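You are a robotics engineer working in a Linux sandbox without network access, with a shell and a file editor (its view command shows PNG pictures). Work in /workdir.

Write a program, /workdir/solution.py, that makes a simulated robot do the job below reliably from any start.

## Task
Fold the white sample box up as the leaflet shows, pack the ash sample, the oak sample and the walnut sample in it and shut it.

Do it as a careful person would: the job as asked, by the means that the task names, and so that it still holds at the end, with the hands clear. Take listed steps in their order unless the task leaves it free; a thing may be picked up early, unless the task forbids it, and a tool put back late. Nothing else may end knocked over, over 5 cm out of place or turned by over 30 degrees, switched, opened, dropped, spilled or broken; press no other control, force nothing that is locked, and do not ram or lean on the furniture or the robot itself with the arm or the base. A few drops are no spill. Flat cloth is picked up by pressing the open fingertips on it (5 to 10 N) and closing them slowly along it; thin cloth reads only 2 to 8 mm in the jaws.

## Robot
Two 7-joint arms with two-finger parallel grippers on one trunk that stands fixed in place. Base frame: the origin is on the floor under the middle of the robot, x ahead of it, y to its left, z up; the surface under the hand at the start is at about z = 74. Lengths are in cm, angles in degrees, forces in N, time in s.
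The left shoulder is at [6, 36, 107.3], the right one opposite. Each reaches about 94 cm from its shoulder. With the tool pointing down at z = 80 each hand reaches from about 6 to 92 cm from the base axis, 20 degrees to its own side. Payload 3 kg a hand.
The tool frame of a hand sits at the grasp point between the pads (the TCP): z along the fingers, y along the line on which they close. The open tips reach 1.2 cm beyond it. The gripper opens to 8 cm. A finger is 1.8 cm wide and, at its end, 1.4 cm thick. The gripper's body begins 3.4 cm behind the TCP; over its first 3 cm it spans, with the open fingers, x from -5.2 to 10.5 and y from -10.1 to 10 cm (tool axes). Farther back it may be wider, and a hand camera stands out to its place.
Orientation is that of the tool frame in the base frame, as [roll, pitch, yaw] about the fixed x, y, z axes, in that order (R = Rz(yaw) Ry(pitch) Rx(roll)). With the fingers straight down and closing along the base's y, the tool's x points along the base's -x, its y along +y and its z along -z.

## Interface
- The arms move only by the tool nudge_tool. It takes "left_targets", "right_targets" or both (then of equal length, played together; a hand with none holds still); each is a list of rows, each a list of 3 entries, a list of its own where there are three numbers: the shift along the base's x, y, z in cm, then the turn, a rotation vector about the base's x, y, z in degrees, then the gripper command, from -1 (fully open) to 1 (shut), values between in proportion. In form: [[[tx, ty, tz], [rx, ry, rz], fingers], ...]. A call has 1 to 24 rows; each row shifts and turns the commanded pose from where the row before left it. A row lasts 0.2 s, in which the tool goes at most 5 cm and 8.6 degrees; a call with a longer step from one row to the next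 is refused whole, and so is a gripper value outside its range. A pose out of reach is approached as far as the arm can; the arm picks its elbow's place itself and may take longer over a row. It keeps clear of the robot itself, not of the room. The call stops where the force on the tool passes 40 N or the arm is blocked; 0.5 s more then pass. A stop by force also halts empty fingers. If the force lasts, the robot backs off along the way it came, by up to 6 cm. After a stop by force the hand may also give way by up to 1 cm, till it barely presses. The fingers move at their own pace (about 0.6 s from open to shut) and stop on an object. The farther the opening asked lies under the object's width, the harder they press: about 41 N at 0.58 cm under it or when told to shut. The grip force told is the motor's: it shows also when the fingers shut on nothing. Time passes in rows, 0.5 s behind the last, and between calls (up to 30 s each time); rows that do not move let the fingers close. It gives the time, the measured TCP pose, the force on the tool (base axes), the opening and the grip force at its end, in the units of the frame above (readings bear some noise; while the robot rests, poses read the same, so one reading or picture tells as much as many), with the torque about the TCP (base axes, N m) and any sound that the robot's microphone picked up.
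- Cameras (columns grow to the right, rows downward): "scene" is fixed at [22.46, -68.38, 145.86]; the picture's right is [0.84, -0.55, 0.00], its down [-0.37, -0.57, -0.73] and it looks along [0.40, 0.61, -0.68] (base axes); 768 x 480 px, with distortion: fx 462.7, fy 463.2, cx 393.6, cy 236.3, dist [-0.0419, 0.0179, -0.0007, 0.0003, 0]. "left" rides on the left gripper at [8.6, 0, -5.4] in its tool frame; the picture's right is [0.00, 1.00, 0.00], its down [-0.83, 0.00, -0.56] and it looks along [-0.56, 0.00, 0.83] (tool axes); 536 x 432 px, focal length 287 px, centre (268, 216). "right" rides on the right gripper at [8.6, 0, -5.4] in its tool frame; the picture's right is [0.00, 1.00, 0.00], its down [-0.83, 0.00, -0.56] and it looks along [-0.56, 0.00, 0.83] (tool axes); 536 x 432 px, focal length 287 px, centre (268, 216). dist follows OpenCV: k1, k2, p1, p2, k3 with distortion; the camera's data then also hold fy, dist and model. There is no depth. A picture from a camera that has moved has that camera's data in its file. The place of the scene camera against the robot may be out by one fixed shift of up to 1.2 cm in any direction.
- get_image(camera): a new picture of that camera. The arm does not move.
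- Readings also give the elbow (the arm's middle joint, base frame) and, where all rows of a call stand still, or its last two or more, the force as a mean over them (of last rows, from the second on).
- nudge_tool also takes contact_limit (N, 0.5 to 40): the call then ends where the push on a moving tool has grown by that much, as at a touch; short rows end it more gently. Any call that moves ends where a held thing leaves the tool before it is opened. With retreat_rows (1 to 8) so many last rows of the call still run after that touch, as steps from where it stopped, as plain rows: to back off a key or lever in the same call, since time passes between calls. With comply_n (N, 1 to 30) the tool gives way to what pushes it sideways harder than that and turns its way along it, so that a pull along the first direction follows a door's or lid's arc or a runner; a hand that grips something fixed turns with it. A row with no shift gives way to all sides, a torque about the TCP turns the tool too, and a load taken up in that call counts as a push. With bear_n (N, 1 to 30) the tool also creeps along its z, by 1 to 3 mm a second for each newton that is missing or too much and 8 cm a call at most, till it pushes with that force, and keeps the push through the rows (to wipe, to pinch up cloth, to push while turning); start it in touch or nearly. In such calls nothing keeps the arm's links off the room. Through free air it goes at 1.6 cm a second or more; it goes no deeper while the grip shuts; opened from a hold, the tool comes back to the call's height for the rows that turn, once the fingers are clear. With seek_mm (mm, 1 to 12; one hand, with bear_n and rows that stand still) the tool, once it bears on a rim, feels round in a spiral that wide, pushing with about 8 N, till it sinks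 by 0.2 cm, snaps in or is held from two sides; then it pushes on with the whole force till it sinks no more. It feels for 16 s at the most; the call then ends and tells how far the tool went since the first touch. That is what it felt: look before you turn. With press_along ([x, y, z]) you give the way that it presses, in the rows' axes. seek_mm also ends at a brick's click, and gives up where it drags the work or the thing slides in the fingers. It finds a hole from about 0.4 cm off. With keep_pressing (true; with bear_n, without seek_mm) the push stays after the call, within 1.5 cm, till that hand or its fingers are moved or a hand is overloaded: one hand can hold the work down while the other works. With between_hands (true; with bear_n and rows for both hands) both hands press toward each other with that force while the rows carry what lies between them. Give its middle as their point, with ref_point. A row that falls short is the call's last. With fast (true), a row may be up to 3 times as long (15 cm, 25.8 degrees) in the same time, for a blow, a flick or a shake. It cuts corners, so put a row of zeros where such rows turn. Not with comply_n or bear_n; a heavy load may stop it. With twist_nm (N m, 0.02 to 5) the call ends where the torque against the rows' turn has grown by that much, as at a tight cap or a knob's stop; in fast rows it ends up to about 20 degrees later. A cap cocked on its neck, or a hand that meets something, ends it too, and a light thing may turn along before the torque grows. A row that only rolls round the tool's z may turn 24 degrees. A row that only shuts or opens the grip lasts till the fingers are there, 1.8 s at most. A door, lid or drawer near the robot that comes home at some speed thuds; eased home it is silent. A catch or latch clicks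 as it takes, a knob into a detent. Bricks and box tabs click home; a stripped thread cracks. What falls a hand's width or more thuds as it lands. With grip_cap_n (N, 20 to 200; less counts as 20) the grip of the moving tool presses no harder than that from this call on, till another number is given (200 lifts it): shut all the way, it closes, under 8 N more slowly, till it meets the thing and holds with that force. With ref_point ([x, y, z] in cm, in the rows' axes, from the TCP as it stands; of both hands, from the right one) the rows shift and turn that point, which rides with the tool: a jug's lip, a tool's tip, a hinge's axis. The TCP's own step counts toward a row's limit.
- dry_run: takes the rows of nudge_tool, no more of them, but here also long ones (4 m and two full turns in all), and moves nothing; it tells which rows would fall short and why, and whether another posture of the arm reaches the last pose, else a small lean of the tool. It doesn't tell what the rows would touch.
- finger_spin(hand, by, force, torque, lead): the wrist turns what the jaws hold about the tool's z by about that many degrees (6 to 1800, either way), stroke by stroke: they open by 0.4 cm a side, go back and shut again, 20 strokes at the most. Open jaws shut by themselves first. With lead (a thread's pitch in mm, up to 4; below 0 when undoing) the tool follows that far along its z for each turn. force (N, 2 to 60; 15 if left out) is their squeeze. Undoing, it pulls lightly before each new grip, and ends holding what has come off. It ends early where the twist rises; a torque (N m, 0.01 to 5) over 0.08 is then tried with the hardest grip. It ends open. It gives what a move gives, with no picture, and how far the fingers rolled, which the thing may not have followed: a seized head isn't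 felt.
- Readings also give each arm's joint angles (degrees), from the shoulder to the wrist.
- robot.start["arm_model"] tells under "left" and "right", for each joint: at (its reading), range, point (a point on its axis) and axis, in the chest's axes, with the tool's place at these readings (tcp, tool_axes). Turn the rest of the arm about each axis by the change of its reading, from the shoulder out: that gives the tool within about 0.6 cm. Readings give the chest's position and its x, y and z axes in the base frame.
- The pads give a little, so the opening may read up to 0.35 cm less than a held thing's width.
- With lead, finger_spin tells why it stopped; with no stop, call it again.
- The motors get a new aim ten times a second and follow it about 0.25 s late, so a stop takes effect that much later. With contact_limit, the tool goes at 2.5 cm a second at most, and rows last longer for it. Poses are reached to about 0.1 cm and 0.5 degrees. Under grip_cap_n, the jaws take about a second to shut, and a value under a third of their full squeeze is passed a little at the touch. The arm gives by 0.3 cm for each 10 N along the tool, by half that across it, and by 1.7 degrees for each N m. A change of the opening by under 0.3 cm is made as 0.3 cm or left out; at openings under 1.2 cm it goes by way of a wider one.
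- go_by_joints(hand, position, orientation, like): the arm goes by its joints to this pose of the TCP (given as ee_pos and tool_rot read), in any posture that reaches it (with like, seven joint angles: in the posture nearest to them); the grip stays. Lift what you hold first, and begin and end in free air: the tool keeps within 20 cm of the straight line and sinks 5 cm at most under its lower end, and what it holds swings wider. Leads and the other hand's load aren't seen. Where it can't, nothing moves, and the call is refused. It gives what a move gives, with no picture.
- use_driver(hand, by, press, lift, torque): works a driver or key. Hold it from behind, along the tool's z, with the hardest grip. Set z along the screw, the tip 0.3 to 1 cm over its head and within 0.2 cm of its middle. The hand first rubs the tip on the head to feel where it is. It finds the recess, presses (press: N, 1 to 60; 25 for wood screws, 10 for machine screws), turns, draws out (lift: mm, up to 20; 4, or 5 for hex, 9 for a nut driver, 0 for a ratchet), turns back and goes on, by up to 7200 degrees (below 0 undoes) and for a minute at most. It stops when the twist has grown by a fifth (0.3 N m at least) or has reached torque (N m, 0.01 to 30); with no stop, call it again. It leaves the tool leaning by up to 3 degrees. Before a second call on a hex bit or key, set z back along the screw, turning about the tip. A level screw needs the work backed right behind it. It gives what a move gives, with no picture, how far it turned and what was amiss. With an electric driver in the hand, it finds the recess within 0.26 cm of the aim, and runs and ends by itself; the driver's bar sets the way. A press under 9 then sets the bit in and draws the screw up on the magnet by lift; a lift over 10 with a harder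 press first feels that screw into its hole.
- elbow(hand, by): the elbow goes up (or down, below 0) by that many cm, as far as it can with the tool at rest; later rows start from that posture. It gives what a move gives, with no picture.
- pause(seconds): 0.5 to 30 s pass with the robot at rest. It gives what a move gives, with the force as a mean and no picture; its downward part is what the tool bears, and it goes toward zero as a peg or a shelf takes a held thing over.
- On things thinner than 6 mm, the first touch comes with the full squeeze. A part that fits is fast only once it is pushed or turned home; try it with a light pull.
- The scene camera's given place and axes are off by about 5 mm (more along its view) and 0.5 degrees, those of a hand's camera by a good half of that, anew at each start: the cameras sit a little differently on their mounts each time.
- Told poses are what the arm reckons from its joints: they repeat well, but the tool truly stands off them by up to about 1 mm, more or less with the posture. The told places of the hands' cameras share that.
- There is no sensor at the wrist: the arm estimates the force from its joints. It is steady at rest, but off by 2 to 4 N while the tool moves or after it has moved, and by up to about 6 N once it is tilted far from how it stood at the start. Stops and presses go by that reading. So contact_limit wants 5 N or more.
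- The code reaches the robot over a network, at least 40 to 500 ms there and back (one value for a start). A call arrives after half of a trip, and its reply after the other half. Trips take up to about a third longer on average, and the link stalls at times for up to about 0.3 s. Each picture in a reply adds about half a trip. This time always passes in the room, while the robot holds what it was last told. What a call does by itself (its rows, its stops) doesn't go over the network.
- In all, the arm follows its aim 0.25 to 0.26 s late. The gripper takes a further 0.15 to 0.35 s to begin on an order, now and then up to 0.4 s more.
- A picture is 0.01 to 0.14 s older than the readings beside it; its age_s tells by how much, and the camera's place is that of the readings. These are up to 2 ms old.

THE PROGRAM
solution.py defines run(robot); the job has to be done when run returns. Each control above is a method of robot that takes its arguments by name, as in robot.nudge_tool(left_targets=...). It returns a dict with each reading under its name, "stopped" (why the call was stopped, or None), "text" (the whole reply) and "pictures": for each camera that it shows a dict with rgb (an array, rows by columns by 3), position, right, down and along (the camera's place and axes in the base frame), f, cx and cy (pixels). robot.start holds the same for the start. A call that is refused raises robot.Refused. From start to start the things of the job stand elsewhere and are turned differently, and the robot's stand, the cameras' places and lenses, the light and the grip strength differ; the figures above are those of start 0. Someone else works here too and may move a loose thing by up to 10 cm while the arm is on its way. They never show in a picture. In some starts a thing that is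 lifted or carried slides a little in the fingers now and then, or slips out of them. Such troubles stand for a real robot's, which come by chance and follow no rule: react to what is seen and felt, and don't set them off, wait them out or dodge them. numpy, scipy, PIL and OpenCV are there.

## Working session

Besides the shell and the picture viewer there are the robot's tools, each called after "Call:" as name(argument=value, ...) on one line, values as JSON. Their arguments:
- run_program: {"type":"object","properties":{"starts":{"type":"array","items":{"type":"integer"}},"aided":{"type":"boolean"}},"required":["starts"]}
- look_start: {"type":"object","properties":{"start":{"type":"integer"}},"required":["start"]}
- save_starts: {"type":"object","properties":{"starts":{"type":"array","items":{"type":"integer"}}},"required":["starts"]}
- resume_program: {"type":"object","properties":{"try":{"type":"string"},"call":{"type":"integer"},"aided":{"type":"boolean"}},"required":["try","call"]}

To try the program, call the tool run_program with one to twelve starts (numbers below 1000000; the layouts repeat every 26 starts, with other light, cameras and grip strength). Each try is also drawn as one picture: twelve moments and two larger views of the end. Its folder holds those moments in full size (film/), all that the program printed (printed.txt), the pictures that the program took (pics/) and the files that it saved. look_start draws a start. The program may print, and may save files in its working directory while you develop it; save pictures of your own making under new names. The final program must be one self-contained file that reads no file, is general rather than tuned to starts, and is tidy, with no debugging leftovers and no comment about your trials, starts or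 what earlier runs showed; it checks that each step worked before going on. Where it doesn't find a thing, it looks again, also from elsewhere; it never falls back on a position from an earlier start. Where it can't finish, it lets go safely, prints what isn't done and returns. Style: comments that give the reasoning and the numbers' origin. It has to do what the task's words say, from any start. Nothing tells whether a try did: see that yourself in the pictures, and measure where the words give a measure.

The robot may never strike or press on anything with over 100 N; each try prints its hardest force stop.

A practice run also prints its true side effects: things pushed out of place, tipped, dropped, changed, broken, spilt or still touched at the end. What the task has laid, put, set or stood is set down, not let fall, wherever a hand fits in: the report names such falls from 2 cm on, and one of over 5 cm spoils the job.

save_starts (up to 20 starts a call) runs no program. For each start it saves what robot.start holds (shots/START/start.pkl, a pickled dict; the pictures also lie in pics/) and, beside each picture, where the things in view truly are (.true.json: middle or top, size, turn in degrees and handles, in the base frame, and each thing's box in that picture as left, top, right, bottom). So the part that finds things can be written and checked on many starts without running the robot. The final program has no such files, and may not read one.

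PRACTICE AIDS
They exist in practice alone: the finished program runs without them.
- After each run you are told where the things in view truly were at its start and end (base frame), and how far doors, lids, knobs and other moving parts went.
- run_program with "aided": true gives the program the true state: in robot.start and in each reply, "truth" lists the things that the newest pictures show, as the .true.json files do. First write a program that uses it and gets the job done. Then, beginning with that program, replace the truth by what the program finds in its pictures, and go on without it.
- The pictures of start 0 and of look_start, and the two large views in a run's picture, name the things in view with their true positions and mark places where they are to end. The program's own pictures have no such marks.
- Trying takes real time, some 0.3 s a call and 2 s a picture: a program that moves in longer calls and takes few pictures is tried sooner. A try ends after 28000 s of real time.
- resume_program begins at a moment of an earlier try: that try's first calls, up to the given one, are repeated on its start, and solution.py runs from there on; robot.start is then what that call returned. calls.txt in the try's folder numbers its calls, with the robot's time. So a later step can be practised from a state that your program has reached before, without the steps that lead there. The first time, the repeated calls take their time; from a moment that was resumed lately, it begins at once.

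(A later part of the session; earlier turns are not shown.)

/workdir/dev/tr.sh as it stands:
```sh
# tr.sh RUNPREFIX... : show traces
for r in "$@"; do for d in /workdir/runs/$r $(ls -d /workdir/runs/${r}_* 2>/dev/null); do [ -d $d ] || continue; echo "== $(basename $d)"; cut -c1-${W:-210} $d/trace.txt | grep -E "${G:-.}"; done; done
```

Call:
run_program(starts=[16,17,18,19,20], aided=true)

```text
start 16: the program ran to its end; ended at 1134 s after 610 calls; force stops 0; side effects: none; picture: runs/057_start16/film.png
truly, at the start (base frame, cm): white sample box middle [62.7, -13.7, 74.1], turned 168.0 degrees; ash sample middle [56.4, 14.8, 74.8], turned 132.0 degrees; white sample box inside top [62.7, -13.9, 74.3], turned 168.0 degrees; oak sample middle [74.1, 15.2, 74.8], turned -23.0 degrees; walnut sample middle [75.0, 28.7, 74.8], turned 157.0 degrees; white sample box back wall middle [60.4, -24.6, 74.1], turned to -0.0 degrees (shut 90.0, open 0.0); white sample box left back ear middle [71.8, -27.0, 74.1], turned to 0.0 degrees (shut 90.0, open 0.0); white sample box right back ear middle [49.1, -22.2, 74.1], turned to 0.0 degrees (shut 90.0, open 0.0); white sample box lid middle [58.2, -35.0, 74.1], turned to 0.0 degrees (shut 90.0, open 0.0); white sample box left side middle [74.1, -16.1, 74.1], turned to 0.0 degrees (shut 90.0, open 0.0); white sample box right side middle [51.4, -11.3, 74.1], turned to 0.0 degrees (shut 90.0, open 0.0); white sample box left lid wing middle [68.5, -37.5, 74.1], turned to 0.0 degrees (shut 90.0, open 0.0); white sample box right lid wing middle [47.8, -33.1, 74.1], turned to 0.0 degrees (shut 90.0, open 0.0); white sample box front wall middle [65.0, -2.8, 74.1], turned to -0.0 degrees (shut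 90.0, open 0.0); white sample box wall top middle [65.6, -0.1, 74.1], turned to -0.0 degrees (shut 90.0, open 0.0); white sample box left front ear middle [76.4, -5.1, 74.1], turned to -0.0 degrees (shut 90.0, open 0.0)
truly, at the end (base frame, cm): white sample box back wall middle [60.5, -11.7, 76.6], turned to 87.5 degrees (shut 90.0, open 0.0); white sample box wall top middle [60.7, 5.4, 79.1], turned to 89.0 degrees (shut 90.0, open 0.0); white sample box right lid wing middle [51.9, -3.3, 76.8], turned to 89.0 degrees (shut 90.0, open 0.0); white sample box front wall middle [60.7, 5.7, 76.6], turned to 89.4 degrees (shut 90.0, open 0.0); white sample box lid middle [60.6, -3.7, 78.7], turned to 94.6 degrees (shut 90.0, open 0.0); white sample box right side middle [51.5, -2.8, 76.6], turned to 90.3 degrees (shut 90.0, open 0.0); white sample box inner wall middle [60.7, 5.0, 76.7], turned to 90.2 degrees (shut 90.0, open 0.0); white sample box left lid wing middle [69.3, -3.5, 76.8], turned to 89.4 degrees (shut 90.0, open 0.0)
truly, parts that move: white sample box back wall turns from 90 (shut) to 0 (open) degrees: -0 at the start, -1.9 to 90.5 on the way, 87.5 at the end; white sample box left back ear turns from 90 (shut) to 0 (open) degrees: 0 at the start, -7 to 146.7 on the way, 89.4 at the end; white sample box right back ear turns from 90 (shut) to 0 (open) degrees: 0 at the start, -6.8 to 148.5 on the way, 89.5 at the end; white sample box lid turns from 90 (shut) to 0 (open) degrees: 0 at the start, -0.4 to 94.6 on the way, 94.6 at the end; white sample box left side turns from 90 (shut) to 0 (open) degrees: 0 at the start, 0 to 139.4 on the way, 89.6 at the end; white sample box right side turns from 90 (shut) to 0 (open) degrees: 0 at the start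, 0 to 139.2 on the way, 90.3 at the end; white sample box left lid wing turns from 90 (shut) to 0 (open) degrees: 0 at the start, 0 to 151.2 on the way, 89.4 at the end; white sample box right lid wing turns from 90 (shut) to 0 (open) degrees: 0 at the start, 0 to 150.2 on the way, 89 at the end
The box is folded, packed and shut.

start 17: the program ran to its end; ended at 1257 s after 652 calls; force stops 0; side effects: none; picture: runs/057_start17/film.png
truly, at the start (base frame, cm): white sample box middle [66.1, -19.1, 74.1], turned -159.0 degrees; ash sample middle [56.6, 6.2, 74.8], turned 153.0 degrees; white sample box inside top [66.2, -19.3, 74.3], turned -159.0 degrees; oak sample middle [69.7, 9.7, 74.8], turned 0.0 degrees; walnut sample middle [87.4, 4.3, 74.8], turned 91.0 degrees; white sample box right side middle [55.3, -23.3, 74.1], turned to 0.0 degrees (shut 90.0, open 0.0); white sample box right back ear middle [59.3, -33.6, 74.1], turned to 0.0 degrees (shut 90.0, open 0.0); white sample box right front ear middle [51.2, -12.8, 74.1], turned to -0.0 degrees (shut 90.0, open 0.0); white sample box back wall middle [70.1, -29.5, 74.1], turned to -0.0 degrees (shut 90.0, open 0.0); white sample box right lid wing middle [64.2, -43.5, 74.1], turned to 0.0 degrees (shut 90.0, open 0.0); white sample box front wall middle [62.1, -8.7, 74.1], turned to -0.0 degrees (shut 90.0, open 0.0); white sample box wall top middle [61.1, -6.1, 74.1], turned to -0.0 degrees (shut 90.0, open 0.0); white sample box inner wall middle [60.1, -3.6, 74.1], turned to -0.0 degrees (shut 90.0, open 0.0); white sample box lid middle [74.0, -39.4, 74.1], turned to 0.0 degrees (shut 90.0, open 0.0)
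truly, at the end (base frame, cm): white sample box back wall middle [60.7, -10.9, 76.6], turned to 87.5 degrees (shut 90.0, open 0.0); white sample box wall top middle [60.7, 6.3, 79.1], turned to 89.0 degrees (shut 90.0, open 0.0); white sample box front wall middle [60.7, 6.6, 76.6], turned to 89.4 degrees (shut 90.0, open 0.0); white sample box inner wall middle [60.7, 5.9, 76.7], turned to 90.2 degrees (shut 90.0, open 0.0); white sample box lid flap middle [60.7, 5.4, 76.5], turned to 85.5 degrees (shut 90.0, open 0.0); white sample box right lid wing middle [52.0, -2.5, 76.9], turned to 90.5 degrees (shut 90.0, open 0.0); white sample box lid middle [60.7, -2.8, 78.8], turned to 94.2 degrees (shut 90.0, open 0.0); white sample box right side middle [51.6, -2.1, 76.6], turned to 91.0 degrees (shut 90.0, open 0.0)
truly, parts that move: white sample box right side turns from 90 (shut) to 0 (open) degrees: 0 at the start, 0 to 140 on the way, 91 at the end; white sample box right back ear turns from 90 (shut) to 0 (open) degrees: 0 at the start, -8.3 to 148.9 on the way, 89.5 at the end; white sample box right front ear turns from 90 (shut) to 0 (open) degrees: -0 at the start, -8 to 147 on the way, 89.6 at the end; white sample box back wall turns from 90 (shut) to 0 (open) degrees: -0 at the start, -2.4 to 90.5 on the way, 87.5 at the end; white sample box right lid wing turns from 90 (shut) to 0 (open) degrees: 0 at the start, 0 to 152.4 on the way, 90.5 at the end; white sample box front wall turns from 90 (shut) to 0 (open) degrees: -0 at the start, -0 to 90.6 on the way, 89.4 at the end; white sample box wall top turns from 90 (shut) to 0 (open) degrees: -0 at the start, -0.3 to 90.7 on the way, 89 at the end; white sample box inner wall turns from 90 (shut)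 to 0 (open) degrees: -0 at the start, -0 to 108.6 on the way, 90.2 at the end
The box is folded, packed and shut.

start 18: the program ran to its end; ended at 1446 s after 683 calls; force stops 0; side effects: none; picture: runs/057_start18/film.png
truly, at the start (base frame, cm): white sample box middle [70.2, -5.5, 74.1], turned -163.0 degrees; ash sample middle [62.6, 22.2, 74.8], turned 89.0 degrees; white sample box inside top [70.3, -5.6, 74.3], turned -163.0 degrees; oak sample middle [70.3, 26.2, 74.8], turned -90.0 degrees; walnut sample middle [92.1, 29.4, 74.8], turned -119.0 degrees; white sample box right side middle [59.1, -8.9, 74.1], turned to 0.0 degrees (shut 90.0, open 0.0); white sample box inner wall middle [65.3, 10.5, 74.1], turned to -0.0 degrees (shut 90.0, open 0.0); white sample box right front ear middle [55.8, 1.8, 74.1], turned to -0.0 degrees (shut 90.0, open 0.0); white sample box wall top middle [66.1, 7.8, 74.1], turned to -0.0 degrees (shut 90.0, open 0.0); white sample box right back ear middle [62.4, -19.5, 74.1], turned to 0.0 degrees (shut 90.0, open 0.0); white sample box front wall middle [66.9, 5.2, 74.1], turned to -0.0 degrees (shut 90.0, open 0.0); white sample box back wall middle [73.5, -16.1, 74.1], turned to -0.0 degrees (shut 90.0, open 0.0); white sample box right lid wing middle [66.6, -29.7, 74.1], turned to 0.0 degrees (shut 90.0, open 0.0); white sample box left front ear middle [77.9, 8.7, 74.1], turned to -0.0 degrees (shut 90.0, open 0.0)
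truly, at the end (base frame, cm): white sample box wall top middle [66.6, 8.2, 79.1], turned to 86.6 degrees (shut 90.0, open 0.0); white sample box back wall middle [66.0, -8.9, 76.6], turned to 87.5 degrees (shut 90.0, open 0.0); white sample box front wall middle [66.6, 8.5, 76.6], turned to 89.4 degrees (shut 90.0, open 0.0); white sample box inner wall middle [66.5, 7.8, 76.7], turned to 92.5 degrees (shut 90.0, open 0.0); white sample box right lid wing middle [57.6, -0.3, 76.9], turned to 88.8 degrees (shut 90.0, open 0.0); white sample box right side middle [57.2, 0.1, 76.6], turned to 90.5 degrees (shut 90.0, open 0.0); white sample box lid middle [66.3, -0.9, 78.8], turned to 94.5 degrees (shut 90.0, open 0.0)
truly, parts that move: white sample box right side turns from 90 (shut) to 0 (open) degrees: 0 at the start, 0 to 139.3 on the way, 90.5 at the end; white sample box inner wall turns from 90 (shut) to 0 (open) degrees: -0 at the start, -0 to 122.1 on the way, 92.5 at the end; white sample box right front ear turns from 90 (shut) to 0 (open) degrees: -0 at the start, -6.7 to 149.5 on the way, 89.6 at the end; white sample box wall top turns from 90 (shut) to 0 (open) degrees: -0 at the start, -0.3 to 89.5 on the way, 86.6 at the end; white sample box right back ear turns from 90 (shut) to 0 (open) degrees: 0 at the start, -6.8 to 149.2 on the way, 89.5 at the end; white sample box front wall turns from 90 (shut) to 0 (open) degrees: -0 at the start, -0.4 to 90.6 on the way, 89.4 at the end; white sample box back wall turns from 90 (shut) to 0 (open) degrees: -0 at the start, -2.2 to 90.5 on the way, 87.5 at the end; white sample box right lid wing turns from 90 (shut) to 0 (open) degrees: 0 at the start, 0 to 149.9 on the way, 88.8 at the end
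The box is folded, packed and shut.

start 19: the program ran to its end; ended at 1210 s after 639 calls; force stops 0; side effects: none; picture: runs/057_start19/film.png
truly, at the start (base frame, cm): white sample box middle [67.7, -22.8, 74.1], turned 151.0 degrees; ash sample middle [61.0, 5.8, 74.8], turned -2.0 degrees; white sample box inside top [67.6, -23.0, 74.3], turned 151.0 degrees; oak sample middle [63.8, 29.5, 74.8], turned -142.0 degrees; walnut sample middle [85.0, 20.1, 74.8], turned 24.0 degrees; white sample box back wall middle [62.3, -32.5, 74.1], turned to -0.0 degrees (shut 90.0, open 0.0); white sample box right back ear middle [52.2, -26.9, 74.1], turned to 0.0 degrees (shut 90.0, open 0.0); white sample box lid middle [57.1, -41.8, 74.1], turned to 0.0 degrees (shut 90.0, open 0.0); white sample box right lid wing middle [47.7, -36.9, 74.1], turned to 0.0 degrees (shut 90.0, open 0.0); white sample box right side middle [57.5, -17.2, 74.1], turned to 0.0 degrees (shut 90.0, open 0.0); white sample box left back ear middle [72.5, -38.1, 74.1], turned to 0.0 degrees (shut 90.0, open 0.0); white sample box left lid wing middle [66.3, -47.2, 74.1], turned to 0.0 degrees (shut 90.0, open 0.0); white sample box left side middle [77.9, -28.4, 74.1], turned to 0.0 degrees (shut 90.0, open 0.0); white sample box lid flap middle [52.2, -50.7, 74.1], turned to 0.0 degrees (shut 90.0, open 0.0); white sample box front wall middle [73.1, -13.1, 74.1], turned to -0.0 degrees (shut 90.0, open 0.0); white sample box right front ear middle [63.0, -7.3, 74.1], turned to -0.0 degrees (shut 90.0, open 0.0)
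truly, at the end (base frame, cm): white sample box back wall middle [59.4, -12.7, 76.6], turned to 87.5 degrees (shut 90.0, open 0.0); white sample box right lid wing middle [50.6, -4.5, 76.9], turned to 91.5 degrees (shut 90.0, open 0.0); white sample box wall top middle [59.1, 4.4, 79.1], turned to 86.0 degrees (shut 90.0, open 0.0); white sample box lid middle [59.3, -4.6, 78.8], turned to 94.4 degrees (shut 90.0, open 0.0); white sample box right side middle [50.1, -4.1, 76.6], turned to 90.1 degrees (shut 90.0, open 0.0); white sample box front wall middle [59.1, 4.8, 76.6], turned to 89.4 degrees (shut 90.0, open 0.0); white sample box inner wall middle [59.1, 4.1, 76.7], turned to 93.1 degrees (shut 90.0, open 0.0); white sample box left lid wing middle [68.0, -4.2, 76.9], turned to 89.8 degrees (shut 90.0, open 0.0); white sample box left side middle [68.4, -3.8, 76.6], turned to 89.6 degrees (shut 90.0, open 0.0)
truly, parts that move: white sample box back wall turns from 90 (shut) to 0 (open) degrees: -0 at the start, -1.9 to 90.5 on the way, 87.5 at the end; white sample box right back ear turns from 90 (shut) to 0 (open) degrees: 0 at the start, -7.6 to 148.4 on the way, 89.4 at the end; white sample box lid turns from 90 (shut) to 0 (open) degrees: 0 at the start, -0.8 to 94.4 on the way, 94.4 at the end; white sample box right lid wing turns from 90 (shut) to 0 (open) degrees: 0 at the start, 0 to 153.8 on the way, 91.5 at the end; white sample box right side turns from 90 (shut) to 0 (open) degrees: 0 at the start, -0.3 to 139.6 on the way, 90.1 at the end; white sample box left back ear turns from 90 (shut) to 0 (open) degrees: 0 at the start, -6.5 to 147 on the way, 89.5 at the end; white sample box left lid wing turns from 90 (shut) to 0 (open) degrees: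 0 at the start, 0 to 151.2 on the way, 89.8 at the end; white sample box left side turns from 90 (shut) to 0 (open) degrees: 0 at the start, -0.1 to 138.8 on the way, 89.6 at the end
The box is folded, packed and shut.

start 20: the program ran to its end; ended at 1226 s after 663 calls; force stops 1, the hardest at 40 N; side effects: none; picture: runs/057_start20/film.png
truly, at the start (base frame, cm): white sample box middle [65.9, -14.5, 74.1], turned 152.0 degrees; ash sample middle [55.5, 10.3, 74.8], turned -173.0 degrees; white sample box inside top [65.8, -14.6, 74.3], turned 152.0 degrees; oak sample middle [67.8, 16.5, 74.8], turned -126.0 degrees; walnut sample middle [81.9, 12.5, 74.8], turned 33.0 degrees; white sample box right lid wing middle [46.2, -29.0, 74.1], turned to 0.0 degrees (shut 90.0, open 0.0); white sample box right back ear middle [50.5, -18.9, 74.1], turned to 0.0 degrees (shut 90.0, open 0.0); white sample box lid middle [55.7, -33.7, 74.1], turned to -0.0 degrees (shut 90.0, open 0.0); white sample box back wall middle [60.7, -24.3, 74.1], turned to -0.0 degrees (shut 90.0, open 0.0); white sample box right side middle [55.6, -9.1, 74.1], turned to 0.0 degrees (shut 90.0, open 0.0); white sample box lid flap middle [51.0, -42.7, 74.1], turned to 0.0 degrees (shut 90.0, open 0.0); white sample box left lid wing middle [65.0, -38.9, 74.1], turned to 0.0 degrees (shut 90.0, open 0.0); white sample box left back ear middle [71.0, -29.7, 74.1], turned to 0.0 degrees (shut 90.0, open 0.0); white sample box right front ear middle [60.9, 0.9, 74.1], turned to -0.0 degrees (shut 90.0, open 0.0); white sample box left side middle [76.2, -19.9, 74.1], turned to 0.0 degrees (shut 90.0, open 0.0); white sample box front wall middle [71.1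, -4.7, 74.1], turned to -0.0 degrees (shut 90.0, open 0.0)
truly, at the end (base frame, cm): white sample box back wall middle [60.4, -13.1, 76.6], turned to 87.5 degrees (shut 90.0, open 0.0); white sample box right lid wing middle [51.8, -4.7, 76.9], turned to 90.5 degrees (shut 90.0, open 0.0); white sample box lid middle [60.4, -5.1, 78.8], turned to 94.1 degrees (shut 90.0, open 0.0); white sample box right side middle [51.3, -4.3, 76.6], turned to 90.1 degrees (shut 90.0, open 0.0); white sample box wall top middle [60.5, 4.0, 79.1], turned to 88.7 degrees (shut 90.0, open 0.0); white sample box front wall middle [60.5, 4.3, 76.6], turned to 89.4 degrees (shut 90.0, open 0.0); white sample box inner wall middle [60.5, 3.6, 76.7], turned to 90.5 degrees (shut 90.0, open 0.0); white sample box lid flap middle [60.5, 3.2, 76.6], turned to 85.6 degrees (shut 90.0, open 0.0); white sample box left lid wing middle [69.1, -4.8, 76.9], turned to 89.8 degrees (shut 90.0, open 0.0); white sample box left side middle [69.6, -4.4, 76.6], turned to 89.5 degrees (shut 90.0, open 0.0)
truly, parts that move: white sample box right lid wing turns from 90 (shut) to 0 (open) degrees: 0 at the start, 0 to 152.8 on the way, 90.5 at the end; white sample box right back ear turns from 90 (shut) to 0 (open) degrees: 0 at the start, -6.7 to 149.7 on the way, 89.4 at the end; white sample box lid turns from 90 (shut) to 0 (open) degrees: -0 at the start, -0.5 to 94.1 on the way, 94.1 at the end; white sample box back wall turns from 90 (shut) to 0 (open) degrees: -0 at the start, -1.8 to 90.5 on the way, 87.5 at the end; white sample box right side turns from 90 (shut) to 0 (open) degrees: 0 at the start, -0.6 to 138.9 on the way, 90.1 at the end; white sample box lid flap turns from 90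 (shut) to 0 (open) degrees: 0 at the start, 0 to 104.4 on the way, 85.6 at the end; white sample box left lid wing turns from 90 (shut) to 0 (open) degrees: 0 at the start, 0 to 152.2 on the way, 89.8 at the end; white sample box left back ear turns from 90 (shut) to 0 (open) degrees: 0 at the start, -6.8 to 147.3 on the way, 89.4 at the end
The box is folded, packed and shut.
```

```bash
cd /workdir; G='!|FAIL|REFUSED|## end' W=170 sh dev/tr.sh 057
```

```text
== 057_start16
[310 584s]   ! fold_front>fold>roll_over:1318 heard: click, click
[610 1134s] ## end
== 057_start17
[339 659s]   ! fold_front>fold>roll_over:1318 heard: click, click
[652 1257s] ## end
== 057_start18
[301 654s]   ! fold_front>fold>roll_over:1305 stopped in row 1 (left hand): the held thing left the tool; the commanded pose is now the measured one
[317 685s]   ! fold_front>fold>roll_over:1318 heard: click, click
[540 1164s]   ! pack>act>drag>go:770 stopped in row 6 (left hand): changed by as much as was asked; the commanded pose now lies on the row's line, as far along as the too
[554 1187s]   ! pack>act>drag>go:770 stopped in row 6 (left hand): changed by as much as was asked; the commanded pose now lies on the row's line, as far along as the too
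[568 1210s]   ! pack>act>drag>go:770 stopped in row 6 (left hand): changed by as much as was asked; the commanded pose now lies on the row's line, as far along as the too
[683 1446s] ## end
== 057_start19
[100 162s]   ! place_blank>push_blank:1177 stopped in row 23 (right hand): changed by as much as was asked; the commanded pose now lies on the row's line, as far along as
[344 659s]   ! fold_front>fold>roll_over:1318 heard: click, click
[639 1210s] ## end
== 057_start20
[333 629s]   ! fold_front>fold>roll_over:1318 heard: click, click
[421 798s]   ! fold_lid_rims>fold>act>lift>break_crease>prise:825 stopped in row 2 (right hand): passed its limit at 40 N
[567 1054s]   ! pack>act>bring>pick:1039 stopped in row 8 (left hand): changed by as much as was asked; the commanded pose now lies on the row's line, as far along as the
[663 1226s] ## end
```

Call:
run_program(starts=[21,22,23,24,25], aided=true)

```text
start 21: the program ran to its end; ended at 1205 s after 634 calls; force stops 2, the hardest at 40 N; side effects: none; picture: runs/058_start21/film.png
truly, at the start (base frame, cm): white sample box middle [65.9, -15.5, 74.1], turned 169.0 degrees; ash sample middle [66.1, 10.0, 74.8], turned -178.0 degrees; white sample box inside top [65.8, -15.7, 74.3], turned 169.0 degrees; oak sample middle [68.9, 20.9, 74.8], turned -99.0 degrees; walnut sample middle [80.6, 6.8, 74.8], turned 118.0 degrees; white sample box right side middle [54.5, -13.3, 74.1], turned to 0.0 degrees (shut 90.0, open 0.0); white sample box right back ear middle [52.4, -24.1, 74.1], turned to 0.0 degrees (shut 90.0, open 0.0); white sample box back wall middle [63.7, -26.4, 74.1], turned to -0.0 degrees (shut 90.0, open 0.0); white sample box right front ear middle [56.7, -2.2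, 74.1], turned to -0.0 degrees (shut 90.0, open 0.0); white sample box right lid wing middle [51.2, -35.1, 74.1], turned to 0.0 degrees (shut 90.0, open 0.0); white sample box front wall middle [68.0, -4.6, 74.1], turned to -0.0 degrees (shut 90.0, open 0.0); white sample box lid middle [61.7, -36.8, 74.1], turned to 0.0 degrees (shut 90.0, open 0.0); white sample box wall top middle [68.6, -1.9, 74.1], turned to -0.0 degrees (shut 90.0, open 0.0); white sample box left side middle [77.3, -17.8, 74.1], turned to 0.0 degrees (shut 90.0, open 0.0); white sample box inner wall middle [69.1, 0.8, 74.1], turned to -0.0 degrees (shut 90.0, open 0.0); white sample box left back ear middle [75.1, -28.6, 74.1], turned to 0.0 degrees (shut 90.0, open 0.0)
truly, at the end (base frame, cm): white sample box back wall middle [61.5, -10.6, 76.6], turned to 88.0 degrees (shut 90.0, open 0.0); white sample box wall top middle [62.1, 6.4, 79.1], turned to 88.6 degrees (shut 90.0, open 0.0); white sample box front wall middle [62.1, 6.8, 76.6], turned to 89.4 degrees (shut 90.0, open 0.0); white sample box inner wall middle [62.1, 6.1, 76.7], turned to 90.6 degrees (shut 90.0, open 0.0); white sample box lid flap middle [62.0, 5.6, 76.6], turned to 86.2 degrees (shut 90.0, open 0.0); white sample box right lid wing middle [53.1, -2.0, 76.9], turned to 89.4 degrees (shut 90.0, open 0.0); white sample box lid middle [61.8, -2.6, 78.8], turned to 93.6 degrees (shut 90.0, open 0.0); white sample box right side middle [52.6, -1.6, 76.6], turned to 89.5 degrees (shut 90.0, open 0.0)
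truly, parts that move: white sample box right side turns from 90 (shut) to 0 (open) degrees: 0 at the start, 0 to 140.1 on the way, 89.5 at the end; white sample box right back ear turns from 90 (shut) to 0 (open) degrees: 0 at the start, -8.6 to 150.1 on the way, 89.4 at the end; white sample box back wall turns from 90 (shut) to 0 (open) degrees: -0 at the start, -2.3 to 90.5 on the way, 88 at the end; white sample box right front ear turns from 90 (shut) to 0 (open) degrees: -0 at the start, -8.3 to 147.7 on the way, 89.6 at the end; white sample box right lid wing turns from 90 (shut) to 0 (open) degrees: 0 at the start, 0 to 153.3 on the way, 89.4 at the end; white sample box front wall turns from 90 (shut) to 0 (open) degrees: -0 at the start, -0 to 90.5 on the way, 89.4 at the end; white sample box lid turns from 90 (shut) to 0 (open) degrees: 0 at the start, -0.4 to 93.6 on the way, 93.6 at the end; white sample box wall top turns from 90 (shut) to 0 (open) degrees: -0 at the start, -0.3 to 89.5 on the way, 88.6 at the end
The box is folded, packed and shut.

start 22: the program ran to its end; ended at 1316 s after 657 calls; force stops 0; side effects: none; picture: runs/058_start22/film.png
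truly, at the start (base frame, cm): white sample box middle [68.2, -22.3, 74.1], turned 169.0 degrees; ash sample middle [63.0, 11.9, 74.8], turned 37.0 degrees; white sample box inside top [68.1, -22.4, 74.3], turned 169.0 degrees; oak sample middle [90.8, 20.0, 74.8], turned -61.0 degrees; walnut sample middle [78.6, 1.3, 74.8], turned -32.0 degrees; white sample box right side middle [56.7, -20.1, 74.1], turned to 0.0 degrees (shut 90.0, open 0.0); white sample box right back ear middle [54.7, -30.9, 74.1], turned to 0.0 degrees (shut 90.0, open 0.0); white sample box back wall middle [66.0, -33.2, 74.1], turned to -0.0 degrees (shut 90.0, open 0.0); white sample box right front ear middle [58.9, -9.0, 74.1], turned to -0.0 degrees (shut 90.0, open 0.0); white sample box front wall middle [70.3, -11.3, 74.1], turned to -0.0 degrees (shut 90.0, open 0.0); white sample box right lid wing middle [53.6, -41.9, 74.1], turned to 0.0 degrees (shut 90.0, open 0.0); white sample box wall top middle [70.8, -8.6, 74.1], turned to -0.0 degrees (shut 90.0, open 0.0); white sample box left side middle [79.6, -24.5, 74.1], turned to 0.0 degrees (shut 90.0, open 0.0); white sample box lid middle [64.0, -43.6, 74.1], turned to 0.0 degrees (shut 90.0, open 0.0); white sample box left back ear middle [77.4, -35.3, 74.1], turned to 0.0 degrees (shut 90.0, open 0.0); white sample box inner wall middle [71.3, -5.9, 74.1], turned to 0.0 degrees (shut 90.0, open 0.0)
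truly, at the end (base frame, cm): white sample box wall top middle [66.3, 8.9, 79.1], turned to 89.3 degrees (shut 90.0, open 0.0); white sample box front wall middle [66.3, 9.2, 76.6], turned to 89.4 degrees (shut 90.0, open 0.0); white sample box inner wall middle [66.3, 8.5, 76.6], turned to 89.9 degrees (shut 90.0, open 0.0); white sample box back wall middle [66.4, -8.2, 76.6], turned to 87.5 degrees (shut 90.0, open 0.0); white sample box right side middle [57.2, 0.5, 76.6], turned to 89.6 degrees (shut 90.0, open 0.0); white sample box right lid wing middle [57.7, 0.0, 76.9], turned to 90.0 degrees (shut 90.0, open 0.0); white sample box lid middle [66.4, -0.2, 78.8], turned to 94.4 degrees (shut 90.0, open 0.0)
truly, parts that move: white sample box right side turns from 90 (shut) to 0 (open) degrees: 0 at the start, 0 to 140.4 on the way, 89.6 at the end; white sample box right back ear turns from 90 (shut) to 0 (open) degrees: 0 at the start, -9.1 to 147.2 on the way, 89.4 at the end; white sample box back wall turns from 90 (shut) to 0 (open) degrees: -0 at the start, -2 to 90.5 on the way, 87.5 at the end; white sample box right front ear turns from 90 (shut) to 0 (open) degrees: -0 at the start, -8.9 to 149.8 on the way, 89.6 at the end; white sample box front wall turns from 90 (shut) to 0 (open) degrees: -0 at the start, -1.7 to 90.6 on the way, 89.4 at the end; white sample box right lid wing turns from 90 (shut) to 0 (open) degrees: 0 at the start, 0 to 153.2 on the way, 90 at the end; white sample box wall top turns from 90 (shut) to 0 (open) degrees: -0 at the start, -0.9 to 94.3 on the way, 89.3 at the end; white sample box left side turns from 90 (shut) to 0 (open) degrees: 0 at the start, 0 to 138.3 on the way, 90 at the end
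The box is folded, packed and shut.

start 23: the program ran to its end; ended at 1329 s after 626 calls; force stops 0; side effects: none; picture: runs/058_start23/film.png
truly, at the start (base frame, cm): white sample box middle [68.0, -24.0, 74.1], turned -166.0 degrees; ash sample middle [65.9, 11.1, 74.8], turned -131.0 degrees; white sample box inside top [68.1, -24.2, 74.3], turned -166.0 degrees; oak sample middle [74.9, 10.6, 74.8], turned 86.0 degrees; walnut sample middle [54.1, 3.4, 74.8], turned -111.0 degrees; white sample box right side middle [56.8, -26.8, 74.1], turned to 0.0 degrees (shut 90.0, open 0.0); white sample box right back ear middle [59.5, -37.6, 74.1], turned to 0.0 degrees (shut 90.0, open 0.0); white sample box back wall middle [70.7, -34.8, 74.1], turned to -0.0 degrees (shut 90.0, open 0.0); white sample box right front ear middle [54.0, -15.9, 74.1], turned to -0.0 degrees (shut 90.0, open 0.0); white sample box front wall middle [65.3, -13.2, 74.1], turned to -0.0 degrees (shut 90.0, open 0.0); white sample box wall top middle [64.6, -10.5, 74.1], turned to -0.0 degrees (shut 90.0, open 0.0); white sample box left side middle [79.3, -21.2, 74.1], turned to 0.0 degrees (shut 90.0, open 0.0); white sample box inner wall middle [64.0, -7.9, 74.1], turned to -0.0 degrees (shut 90.0, open 0.0); white sample box right lid wing middle [63.1, -48.0, 74.1], turned to 0.0 degrees (shut 90.0, open 0.0); white sample box lid middle [73.3, -45.1, 74.1], turned to 0.0 degrees (shut 90.0, open 0.0); white sample box left back ear middle [82.0, -31.9, 74.1], turned to 0.0 degrees (shut 90.0, open 0.0)
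truly, at the end (base frame, cm): white sample box back wall middle [60.5, -11.7, 76.6], turned to 87.5 degrees (shut 90.0, open 0.0); white sample box wall top middle [60.6, 5.4, 79.1], turned to 88.4 degrees (shut 90.0, open 0.0); white sample box right lid wing middle [51.9, -3.4, 76.8], turned to 90.7 degrees (shut 90.0, open 0.0); white sample box front wall middle [60.6, 5.7, 76.6], turned to 89.4 degrees (shut 90.0, open 0.0); white sample box lid middle [60.6, -3.7, 78.8], turned to 94.5 degrees (shut 90.0, open 0.0); white sample box right side middle [51.4, -2.9, 76.6], turned to 90.2 degrees (shut 90.0, open 0.0); white sample box inner wall middle [60.6, 5.0, 76.7], turned to 90.8 degrees (shut 90.0, open 0.0); white sample box lid flap middle [60.6, 4.6, 76.4], turned to 85.2 degrees (shut 90.0, open 0.0); white sample box left lid wing middle [69.3, -3.5, 76.8], turned to 89.0 degrees (shut 90.0, open 0.0)
truly, parts that move: white sample box right side turns from 90 (shut) to 0 (open) degrees: 0 at the start, 0 to 139.8 on the way, 90.2 at the end; white sample box right back ear turns from 90 (shut) to 0 (open) degrees: 0 at the start, -8 to 149.3 on the way, 89.5 at the end; white sample box back wall turns from 90 (shut) to 0 (open) degrees: -0 at the start, -2 to 90.5 on the way, 87.5 at the end; white sample box right front ear turns from 90 (shut) to 0 (open) degrees: -0 at the start, -7.7 to 150.5 on the way, 89.6 at the end; white sample box front wall turns from 90 (shut) to 0 (open) degrees: -0 at the start, -0 to 90.5 on the way, 89.4 at the end; white sample box wall top turns from 90 (shut) to 0 (open) degrees: -0 at the start, -0.3 to 89.6 on the way, 88.4 at the end; white sample box left side turns from 90 (shut) to 0 (open) degrees: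 0 at the start, 0 to 139.4 on the way, 89.6 at the end; white sample box inner wall turns from 90 (shut) to 0 (open) degrees: -0 at the start, -0 to 110.1 on the way, 90.8 at the end
The box is folded, packed and shut.

start 24: the program ran to its end; ended at 1415 s after 658 calls; force stops 1, the hardest at 40 N; side effects: none; picture: runs/058_start24/film.png
truly, at the start (base frame, cm): white sample box middle [61.1, -23.8, 74.1], turned 153.0 degrees; ash sample middle [69.8, 3.0, 74.8], turned 43.0 degrees; white sample box inside top [61.0, -24.0, 74.3], turned 153.0 degrees; oak sample middle [53.2, 10.7, 74.8], turned 95.0 degrees; walnut sample middle [85.3, 11.9, 74.8], turned 30.0 degrees; white sample box back wall middle [55.9, -33.7, 74.1], turned to -0.0 degrees (shut 90.0, open 0.0); white sample box left back ear middle [66.2, -39.0, 74.1], turned to 0.0 degrees (shut 90.0, open 0.0); white sample box left side middle [71.4, -29.2, 74.1], turned to 0.0 degrees (shut 90.0, open 0.0); white sample box lid middle [51.0, -43.1, 74.1], turned to 0.0 degrees (shut 90.0, open 0.0); white sample box right back ear middle [45.7, -28.3, 74.1], turned to 0.0 degrees (shut 90.0, open 0.0); white sample box left lid wing middle [60.3, -48.3, 74.1], turned to 0.0 degrees (shut 90.0, open 0.0); white sample box right side middle [50.7, -18.5, 74.1], turned to 0.0 degrees (shut 90.0, open 0.0); white sample box right lid wing middle [41.5, -38.5, 74.1], turned to 0.0 degrees (shut 90.0, open 0.0); white sample box front wall middle [66.2, -14.0, 74.1], turned to -0.0 degrees (shut 90.0, open 0.0); white sample box left front ear middle [76.5, -19.2, 74.1], turned to -0.0 degrees (shut 90.0, open 0.0); white sample box wall top middle [67.5, -11.5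, 74.1], turned to -0.0 degrees (shut 90.0, open 0.0)
truly, at the end (base frame, cm): white sample box back wall middle [55.9, -12.4, 76.6], turned to 87.5 degrees (shut 90.0, open 0.0); white sample box wall top middle [57.2, 4.7, 79.1], turned to 88.7 degrees (shut 90.0, open 0.0); white sample box lid middle [56.5, -4.3, 78.7], turned to 94.5 degrees (shut 90.0, open 0.0); white sample box right lid wing middle [47.9, -3.4, 76.8], turned to 91.0 degrees (shut 90.0, open 0.0); white sample box front wall middle [57.2, 5.0, 76.6], turned to 89.4 degrees (shut 90.0, open 0.0); white sample box right side middle [47.5, -3.0, 76.6], turned to 90.4 degrees (shut 90.0, open 0.0); white sample box inner wall middle [57.2, 4.3, 76.7], turned to 90.5 degrees (shut 90.0, open 0.0); white sample box left lid wing middle [65.3, -4.7, 76.8], turned to 88.3 degrees (shut 90.0, open 0.0); white sample box left side middle [65.7, -4.3, 76.6], turned to 89.6 degrees (shut 90.0, open 0.0)
truly, parts that move: white sample box back wall turns from 90 (shut) to 0 (open) degrees: -0 at the start, -2.1 to 90.5 on the way, 87.5 at the end; white sample box left back ear turns from 90 (shut) to 0 (open) degrees: 0 at the start, -7.6 to 150.3 on the way, 89.5 at the end; white sample box left side turns from 90 (shut) to 0 (open) degrees: 0 at the start, 0 to 139.7 on the way, 89.6 at the end; white sample box lid turns from 90 (shut) to 0 (open) degrees: 0 at the start, -0.4 to 94.5 on the way, 94.5 at the end; white sample box right back ear turns from 90 (shut) to 0 (open) degrees: 0 at the start, -9.2 to 148 on the way, 89.5 at the end; white sample box left lid wing turns from 90 (shut) to 0 (open) degrees: 0 at the start, 0 to 148.4 on the way, 88.3 at the end; white sample box right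 side turns from 90 (shut) to 0 (open) degrees: 0 at the start, -0.7 to 140.4 on the way, 90.4 at the end; white sample box right lid wing turns from 90 (shut) to 0 (open) degrees: 0 at the start, 0 to 153.2 on the way, 91 at the end
The box is folded, packed and shut.

start 25: the program ran to its end; ended at 1291 s after 652 calls; force stops 0; side effects: none; picture: runs/058_start25/film.png
truly, at the start (base frame, cm): white sample box middle [65.9, -24.8, 74.1], turned 154.0 degrees; ash sample middle [52.3, 1.1, 74.8], turned 73.0 degrees; white sample box inside top [65.8, -24.9, 74.3], turned 154.0 degrees; oak sample middle [65.3, 5.8, 74.8], turned -100.0 degrees; walnut sample middle [80.0, 0.3, 74.8], turned -133.0 degrees; white sample box right back ear middle [50.7, -29.7, 74.1], turned to 0.0 degrees (shut 90.0, open 0.0); white sample box back wall middle [61.1, -34.8, 74.1], turned to -0.0 degrees (shut 90.0, open 0.0); white sample box right side middle [55.4, -19.7, 74.1], turned to 0.0 degrees (shut 90.0, open 0.0); white sample box right lid wing middle [46.8, -40.1, 74.1], turned to 0.0 degrees (shut 90.0, open 0.0); white sample box lid middle [56.5, -44.4, 74.1], turned to 0.0 degrees (shut 90.0, open 0.0); white sample box left back ear middle [71.6, -39.8, 74.1], turned to 0.0 degrees (shut 90.0, open 0.0); white sample box right front ear middle [60.3, -9.6, 74.1], turned to -0.0 degrees (shut 90.0, open 0.0); white sample box left side middle [76.4, -29.8, 74.1], turned to 0.0 degrees (shut 90.0, open 0.0); white sample box front wall middle [70.7, -14.7, 74.1], turned to -0.0 degrees (shut 90.0, open 0.0); white sample box left lid wing middle [65.9, -49.2, 74.1], turned to 0.0 degrees (shut 90.0, open 0.0); white sample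 box lid flap middle [52.1, -53.5, 74.1], turned to 0.0 degrees (shut 90.0, open 0.0)
truly, at the end (base frame, cm): white sample box back wall middle [55.3, -13.0, 76.6], turned to 87.5 degrees (shut 90.0, open 0.0); white sample box lid middle [55.7, -5.0, 78.8], turned to 94.5 degrees (shut 90.0, open 0.0); white sample box wall top middle [56.0, 4.1, 79.1], turned to 88.6 degrees (shut 90.0, open 0.0); white sample box right lid wing middle [47.0, -4.4, 76.8], turned to 92.1 degrees (shut 90.0, open 0.0); white sample box right side middle [46.6, -3.9, 76.6], turned to 90.3 degrees (shut 90.0, open 0.0); white sample box front wall middle [56.0, 4.4, 76.6], turned to 89.4 degrees (shut 90.0, open 0.0); white sample box inner wall middle [56.0, 3.7, 76.7], turned to 90.6 degrees (shut 90.0, open 0.0); white sample box left lid wing middle [64.4, -5.0, 76.8], turned to 87.9 degrees (shut 90.0, open 0.0); white sample box left side middle [64.8, -4.6, 76.6], turned to 89.6 degrees (shut 90.0, open 0.0)
truly, parts that move: white sample box right back ear turns from 90 (shut) to 0 (open) degrees: 0 at the start, -9.2 to 147 on the way, 89.5 at the end; white sample box back wall turns from 90 (shut) to 0 (open) degrees: -0 at the start, -2.4 to 90.5 on the way, 87.5 at the end; white sample box right side turns from 90 (shut) to 0 (open) degrees: 0 at the start, 0 to 140.4 on the way, 90.3 at the end; white sample box right lid wing turns from 90 (shut) to 0 (open) degrees: 0 at the start, 0 to 155.4 on the way, 92.1 at the end; white sample box lid turns from 90 (shut) to 0 (open) degrees: 0 at the start, -0.4 to 94.5 on the way, 94.5 at the end; white sample box left back ear turns from 90 (shut) to 0 (open) degrees: 0 at the start, -7.2 to 150.5 on the way, 89.5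 at the end; white sample box right front ear turns from 90 (shut) to 0 (open) degrees: -0 at the start, -9 to 147.6 on the way, 89.6 at the end; white sample box left side turns from 90 (shut) to 0 (open) degrees: 0 at the start, -0.1 to 139.5 on the way, 89.6 at the end
The box is folded, packed and shut.
```

```bash
cd /workdir; cp -r src src_v058; G='!|FAIL|REFUSED|## end' W=170 sh dev/tr.sh 058; W=200 sh dev/tr.sh 057_start18 | sed -n '/## pack/,$p'
```

```text
== 058_start21
[321 613s]   ! fold_front>fold>roll_over:1318 heard: click, click
[406 782s]   ! fold_lid_rims>fold>act>lift>break_crease>touch_down>feel_down:729 stopped in row 6 (right hand): passed its limit at 40 N
[409 786s]   ! fold_lid_rims>fold>act>lift>break_crease>prise:825 stopped in row 3 (right hand): passed its limit at 40 N
[634 1205s] ## end
== 058_start22
[341 689s]   ! fold_front>fold>roll_over:1305 stopped in row 1 (left hand): the held thing left the tool; the commanded pose is now the measured one
[349 701s]   ! fold_front>fold>roll_over:1318 heard: click, click
[657 1316s] ## end
== 058_start23
[339 721s]   ! fold_front>fold>roll_over:1318 heard: click, click
[626 1329s] ## end
== 058_start24
[148 295s]   ! place_blank>push_blank>feel_down:729 stopped in row 6 (right hand): passed its limit at 40 N
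[364 784s]   ! fold_front>fold>roll_over:1318 heard: click, click
[658 1415s] ## end
== 058_start25
[350 692s]   ! fold_front>fold>roll_over:1318 heard: click, click
[438 864s] fit FAIL ag 0.28 [55.4 -5.2 -3. ] err [ 0.04  0.24 -0.58] NWG=0/93(0.10)  cpu 5.6
[652 1291s] ## end
[456 1016s] ## pack
[463 1033s] samples [59.9 29.3 90.2] fit 1.00 a err [-0.2 -0.   0.2]; [67.8 29.3 90.4] fit 0.98 o err [-0.3 -0.   0.4] cpu 1.0
[466 1037s] samples [91.9 29.4 60.5] fit 1.00 w err [-0.2 -0.  -0.5]; [67.8 29.3 90.3] fit 0.98 o err [-0.3 -0.   0.3] cpu 1.0
[469 1043s] samples [60.  29.1 90. ] fit 1.00 a err [-0.1 -0.2 -0. ] cpu 0.1
[485 1070s] fit ok ag 0.98 [66.2 -1.  -1.3] err [-0.1  -0.13 -0.06]  cpu 0.5
[486 1070s] samples [69.9 -1.9 88.7] fit 1.00 a err [-0.1 -0.1 -0.3] cpu 0.5
[490 1078s] samples [69.8 -2.  88.9] fit 1.00 a err [-0.2 -0.2 -0.1]; [67.7 29.3 90.5] fit 0.98 o err [-0.4 -0.   0.5] cpu 1.1
[493 1082s] samples [69.9 -1.9 88.7] fit 1.00 a err [-0.1 -0.1 -0.3]; [91.9 29.4 60.5] fit 1.00 w err [-0.2 -0.  -0.5]; [67.8 29.3 90.3] fit 0.98 o err [-0.3  0.   0.3] cpu 1.2
[496 1088s] samples [68.  29.2 90.1] fit 1.00 o err [-0.1 -0.1  0.1] cpu 0.1
[512 1116s] fit ok ag 0.96 [66.2 -1.  -1.4] err [-0.08 -0.12 -0.08]  cpu 0.5
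[513 1116s] samples [62.4 -1.6 88.3] fit 1.00 o err [-0.1 -0.1 -0.7]; [69.9 -1.9 88.3] fit 0.97 a err [-0.1 -0.1 -0.7] cpu 0.4
[517 1124s] samples [62.4 -1.7 88.7] fit 1.00 o err [-0.1 -0.2 -0.3]; [69.9 -2.8 88.8] fit 0.92 a err [-0.1 -1.  -0.2] cpu 1.0
[520 1128s] samples [69.8 -1.9 88.7] fit 1.00 a err [-0.2 -0.1 -0.3]; [91.8 29.3 60.4] fit 0.97 w err [-0.3 -0.1 -0.6] cpu 1.0
[532 1148s] fit ok ag 0.96 [66.2 -1.  -1.3] err [-0.07 -0.12 -0.04]  cpu 0.5
[533 1148s] samples [60.4 -1.6 88.8] fit 1.00 o err [-0.1 -0.2 -0.2]; [71.9 -1.9 88.4] fit 1.00 a err [-0.  -0.1  0.4] cpu 0.4
[537 1156s] samples [72.  -2.1 88.6] fit 1.00 a err [ 0.1 -0.3  0.6]; [60.4 -0.9 88.8] fit 0.93 o err [-0.1  0.5 -0.2]; [55.9  2.5 90.5] fit 0.83 o err [-4.6  3.9  1.5] cpu 1.0
[540 1164s]   ! pack>act>drag>go:770 stopped in row 6 (left hand): changed by as much as was asked; the commanded pose now lies on the row's line, as far along as the tool got
[546 1171s] fit ok ag 0.95 [66.3 -1.  -1.3] err [-0.05 -0.14 -0.06]  cpu 0.4
[547 1171s] samples [60.4 -1.6 88.6] fit 1.00 o err [-0.1 -0.2 -0.4]; [71.8 -2.  88.6] fit 1.00 a err [-0.1 -0.2  0.6] cpu 0.4
[551 1179s] samples [72.  -2.1 88.4] fit 1.00 a err [ 0.1 -0.3  0.4]; [60.4 -0.8 88.8] fit 0.93 o err [-0.1  0.6 -0.2]; [55.9  2.5 90.5] fit 0.82 o err [-4.6  3.9  1.5] cpu 1.0
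[554 1187s]   ! pack>act>drag>go:770 stopped in row 6 (left hand): changed by as much as was asked; the commanded pose now lies on the row's line, as far along as the tool got
[560 1194s] fit ok ag 0.95 [66.3 -1.  -1.3] err [-0.05 -0.12 -0.04]  cpu 0.4
[561 1194s] samples [60.4 -1.6 88.6] fit 1.00 o err [-0.1 -0.2 -0.4]; [71.9 -2.  88.6] fit 1.00 a err [-0.  -0.2  0.6] cpu 0.4
[565 1202s] samples [72.  -2.1 88.2] fit 1.00 a err [ 0.1 -0.3  0.2]; [60.4 -0.9 88.9] fit 0.93 o err [-0.1  0.5 -0.1]; [55.9  1.8 90.5] fit 0.82 o err [-4.6  3.2  1.5] cpu 1.1
[568 1210s]   ! pack>act>drag>go:770 stopped in row 6 (left hand): changed by as much as was asked; the commanded pose now lies on the row's line, as far along as the tool got
[574 1217s] fit ok ag 0.97 [66.2 -1.1 -1.8] err [-0.09 -0.21 -0.47]  cpu 0.6
[575 1217s] samples [60.4 -1.7 88.5] fit 1.00 o err [-0.1 -0.3 -0.5]; [71.8 -2.  88.6] fit 1.00 a err [-0.1 -0.2  0.6] cpu 0.5
[579 1224s] samples [72.1 -2.1 88.3] fit 1.00 a err [ 0.2 -0.3  0.3]; [60.4 -0.8 89. ] fit 0.93 o err [-0.1  0.6  0. ] cpu 1.1
[582 1229s] samples [71.9 -2.  88.7] fit 1.00 a err [-0.  -0.2  0.7]; [91.9 29.3 60.6] fit 1.00 w err [-0.2 -0.1 -0.4] cpu 1.2
[594 1254s] fit ok ag 0.96 [66.3 -1.  -1.4] err [-0.02 -0.11 -0.08]  cpu 0.4
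[595 1254s] samples [60.4 -1.6 88.7] fit 1.00 o err [-0.1 -0.2 -0.3]; [71.8 -1.9 88.5] fit 1.00 a err [-0.1 -0.1  0.5] cpu 0.4
[599 1262s] samples [72.  -2.1 88.3] fit 1.00 a err [ 0.1 -0.3  0.3]; [80.  29.4 60.5] fit 1.00 w err [-0.2 -0.  -0.5]; [60.4 -0.9 89. ] fit 0.93 o err [-0.1  0.5 -0. ]; [55.9  2.5 90.5] fit 0.82 o er
[602 1270s] samples [ 80.   29.2 241. ] fit 0.97 w err [-0.2 -0.2 -0. ] cpu 0.1
[618 1297s] fit ok ag 0.96 [66.3 -1.  -1.4] err [-0.01 -0.12 -0.1 ]  cpu 0.4
[619 1297s] samples [60.3 -1.6 88.7] fit 1.00 o err [-0.1 -0.2 -0.3]; [66.2 -1.6 88.8] fit 1.00 w err [-0.1 -0.1 -0.2]; [72.2 -2.  88.4] fit 1.00 a err [-0.1 -0.2  0.4] cpu 0.5
[619 1297s] ## shut
[635 1318s] fit ok ag 0.94 [66.3 -1.  -1.6] err [-0.02 -0.15 -0.24] BW=33/36(0.94) LID=3/-0(0.78)  cpu 3.2
[635 1318s] ## raise_back
[680 1437s] fit ok ag 0.97 [66.3 -0.3 -1.7] err [ 0.03 -0.23 -0.08] BW=83/88(0.93) LID=96/94(0.98) ~FBE=83/89 ~NBE=85/90  cpu 3.4
[683 1446s] ## end
```

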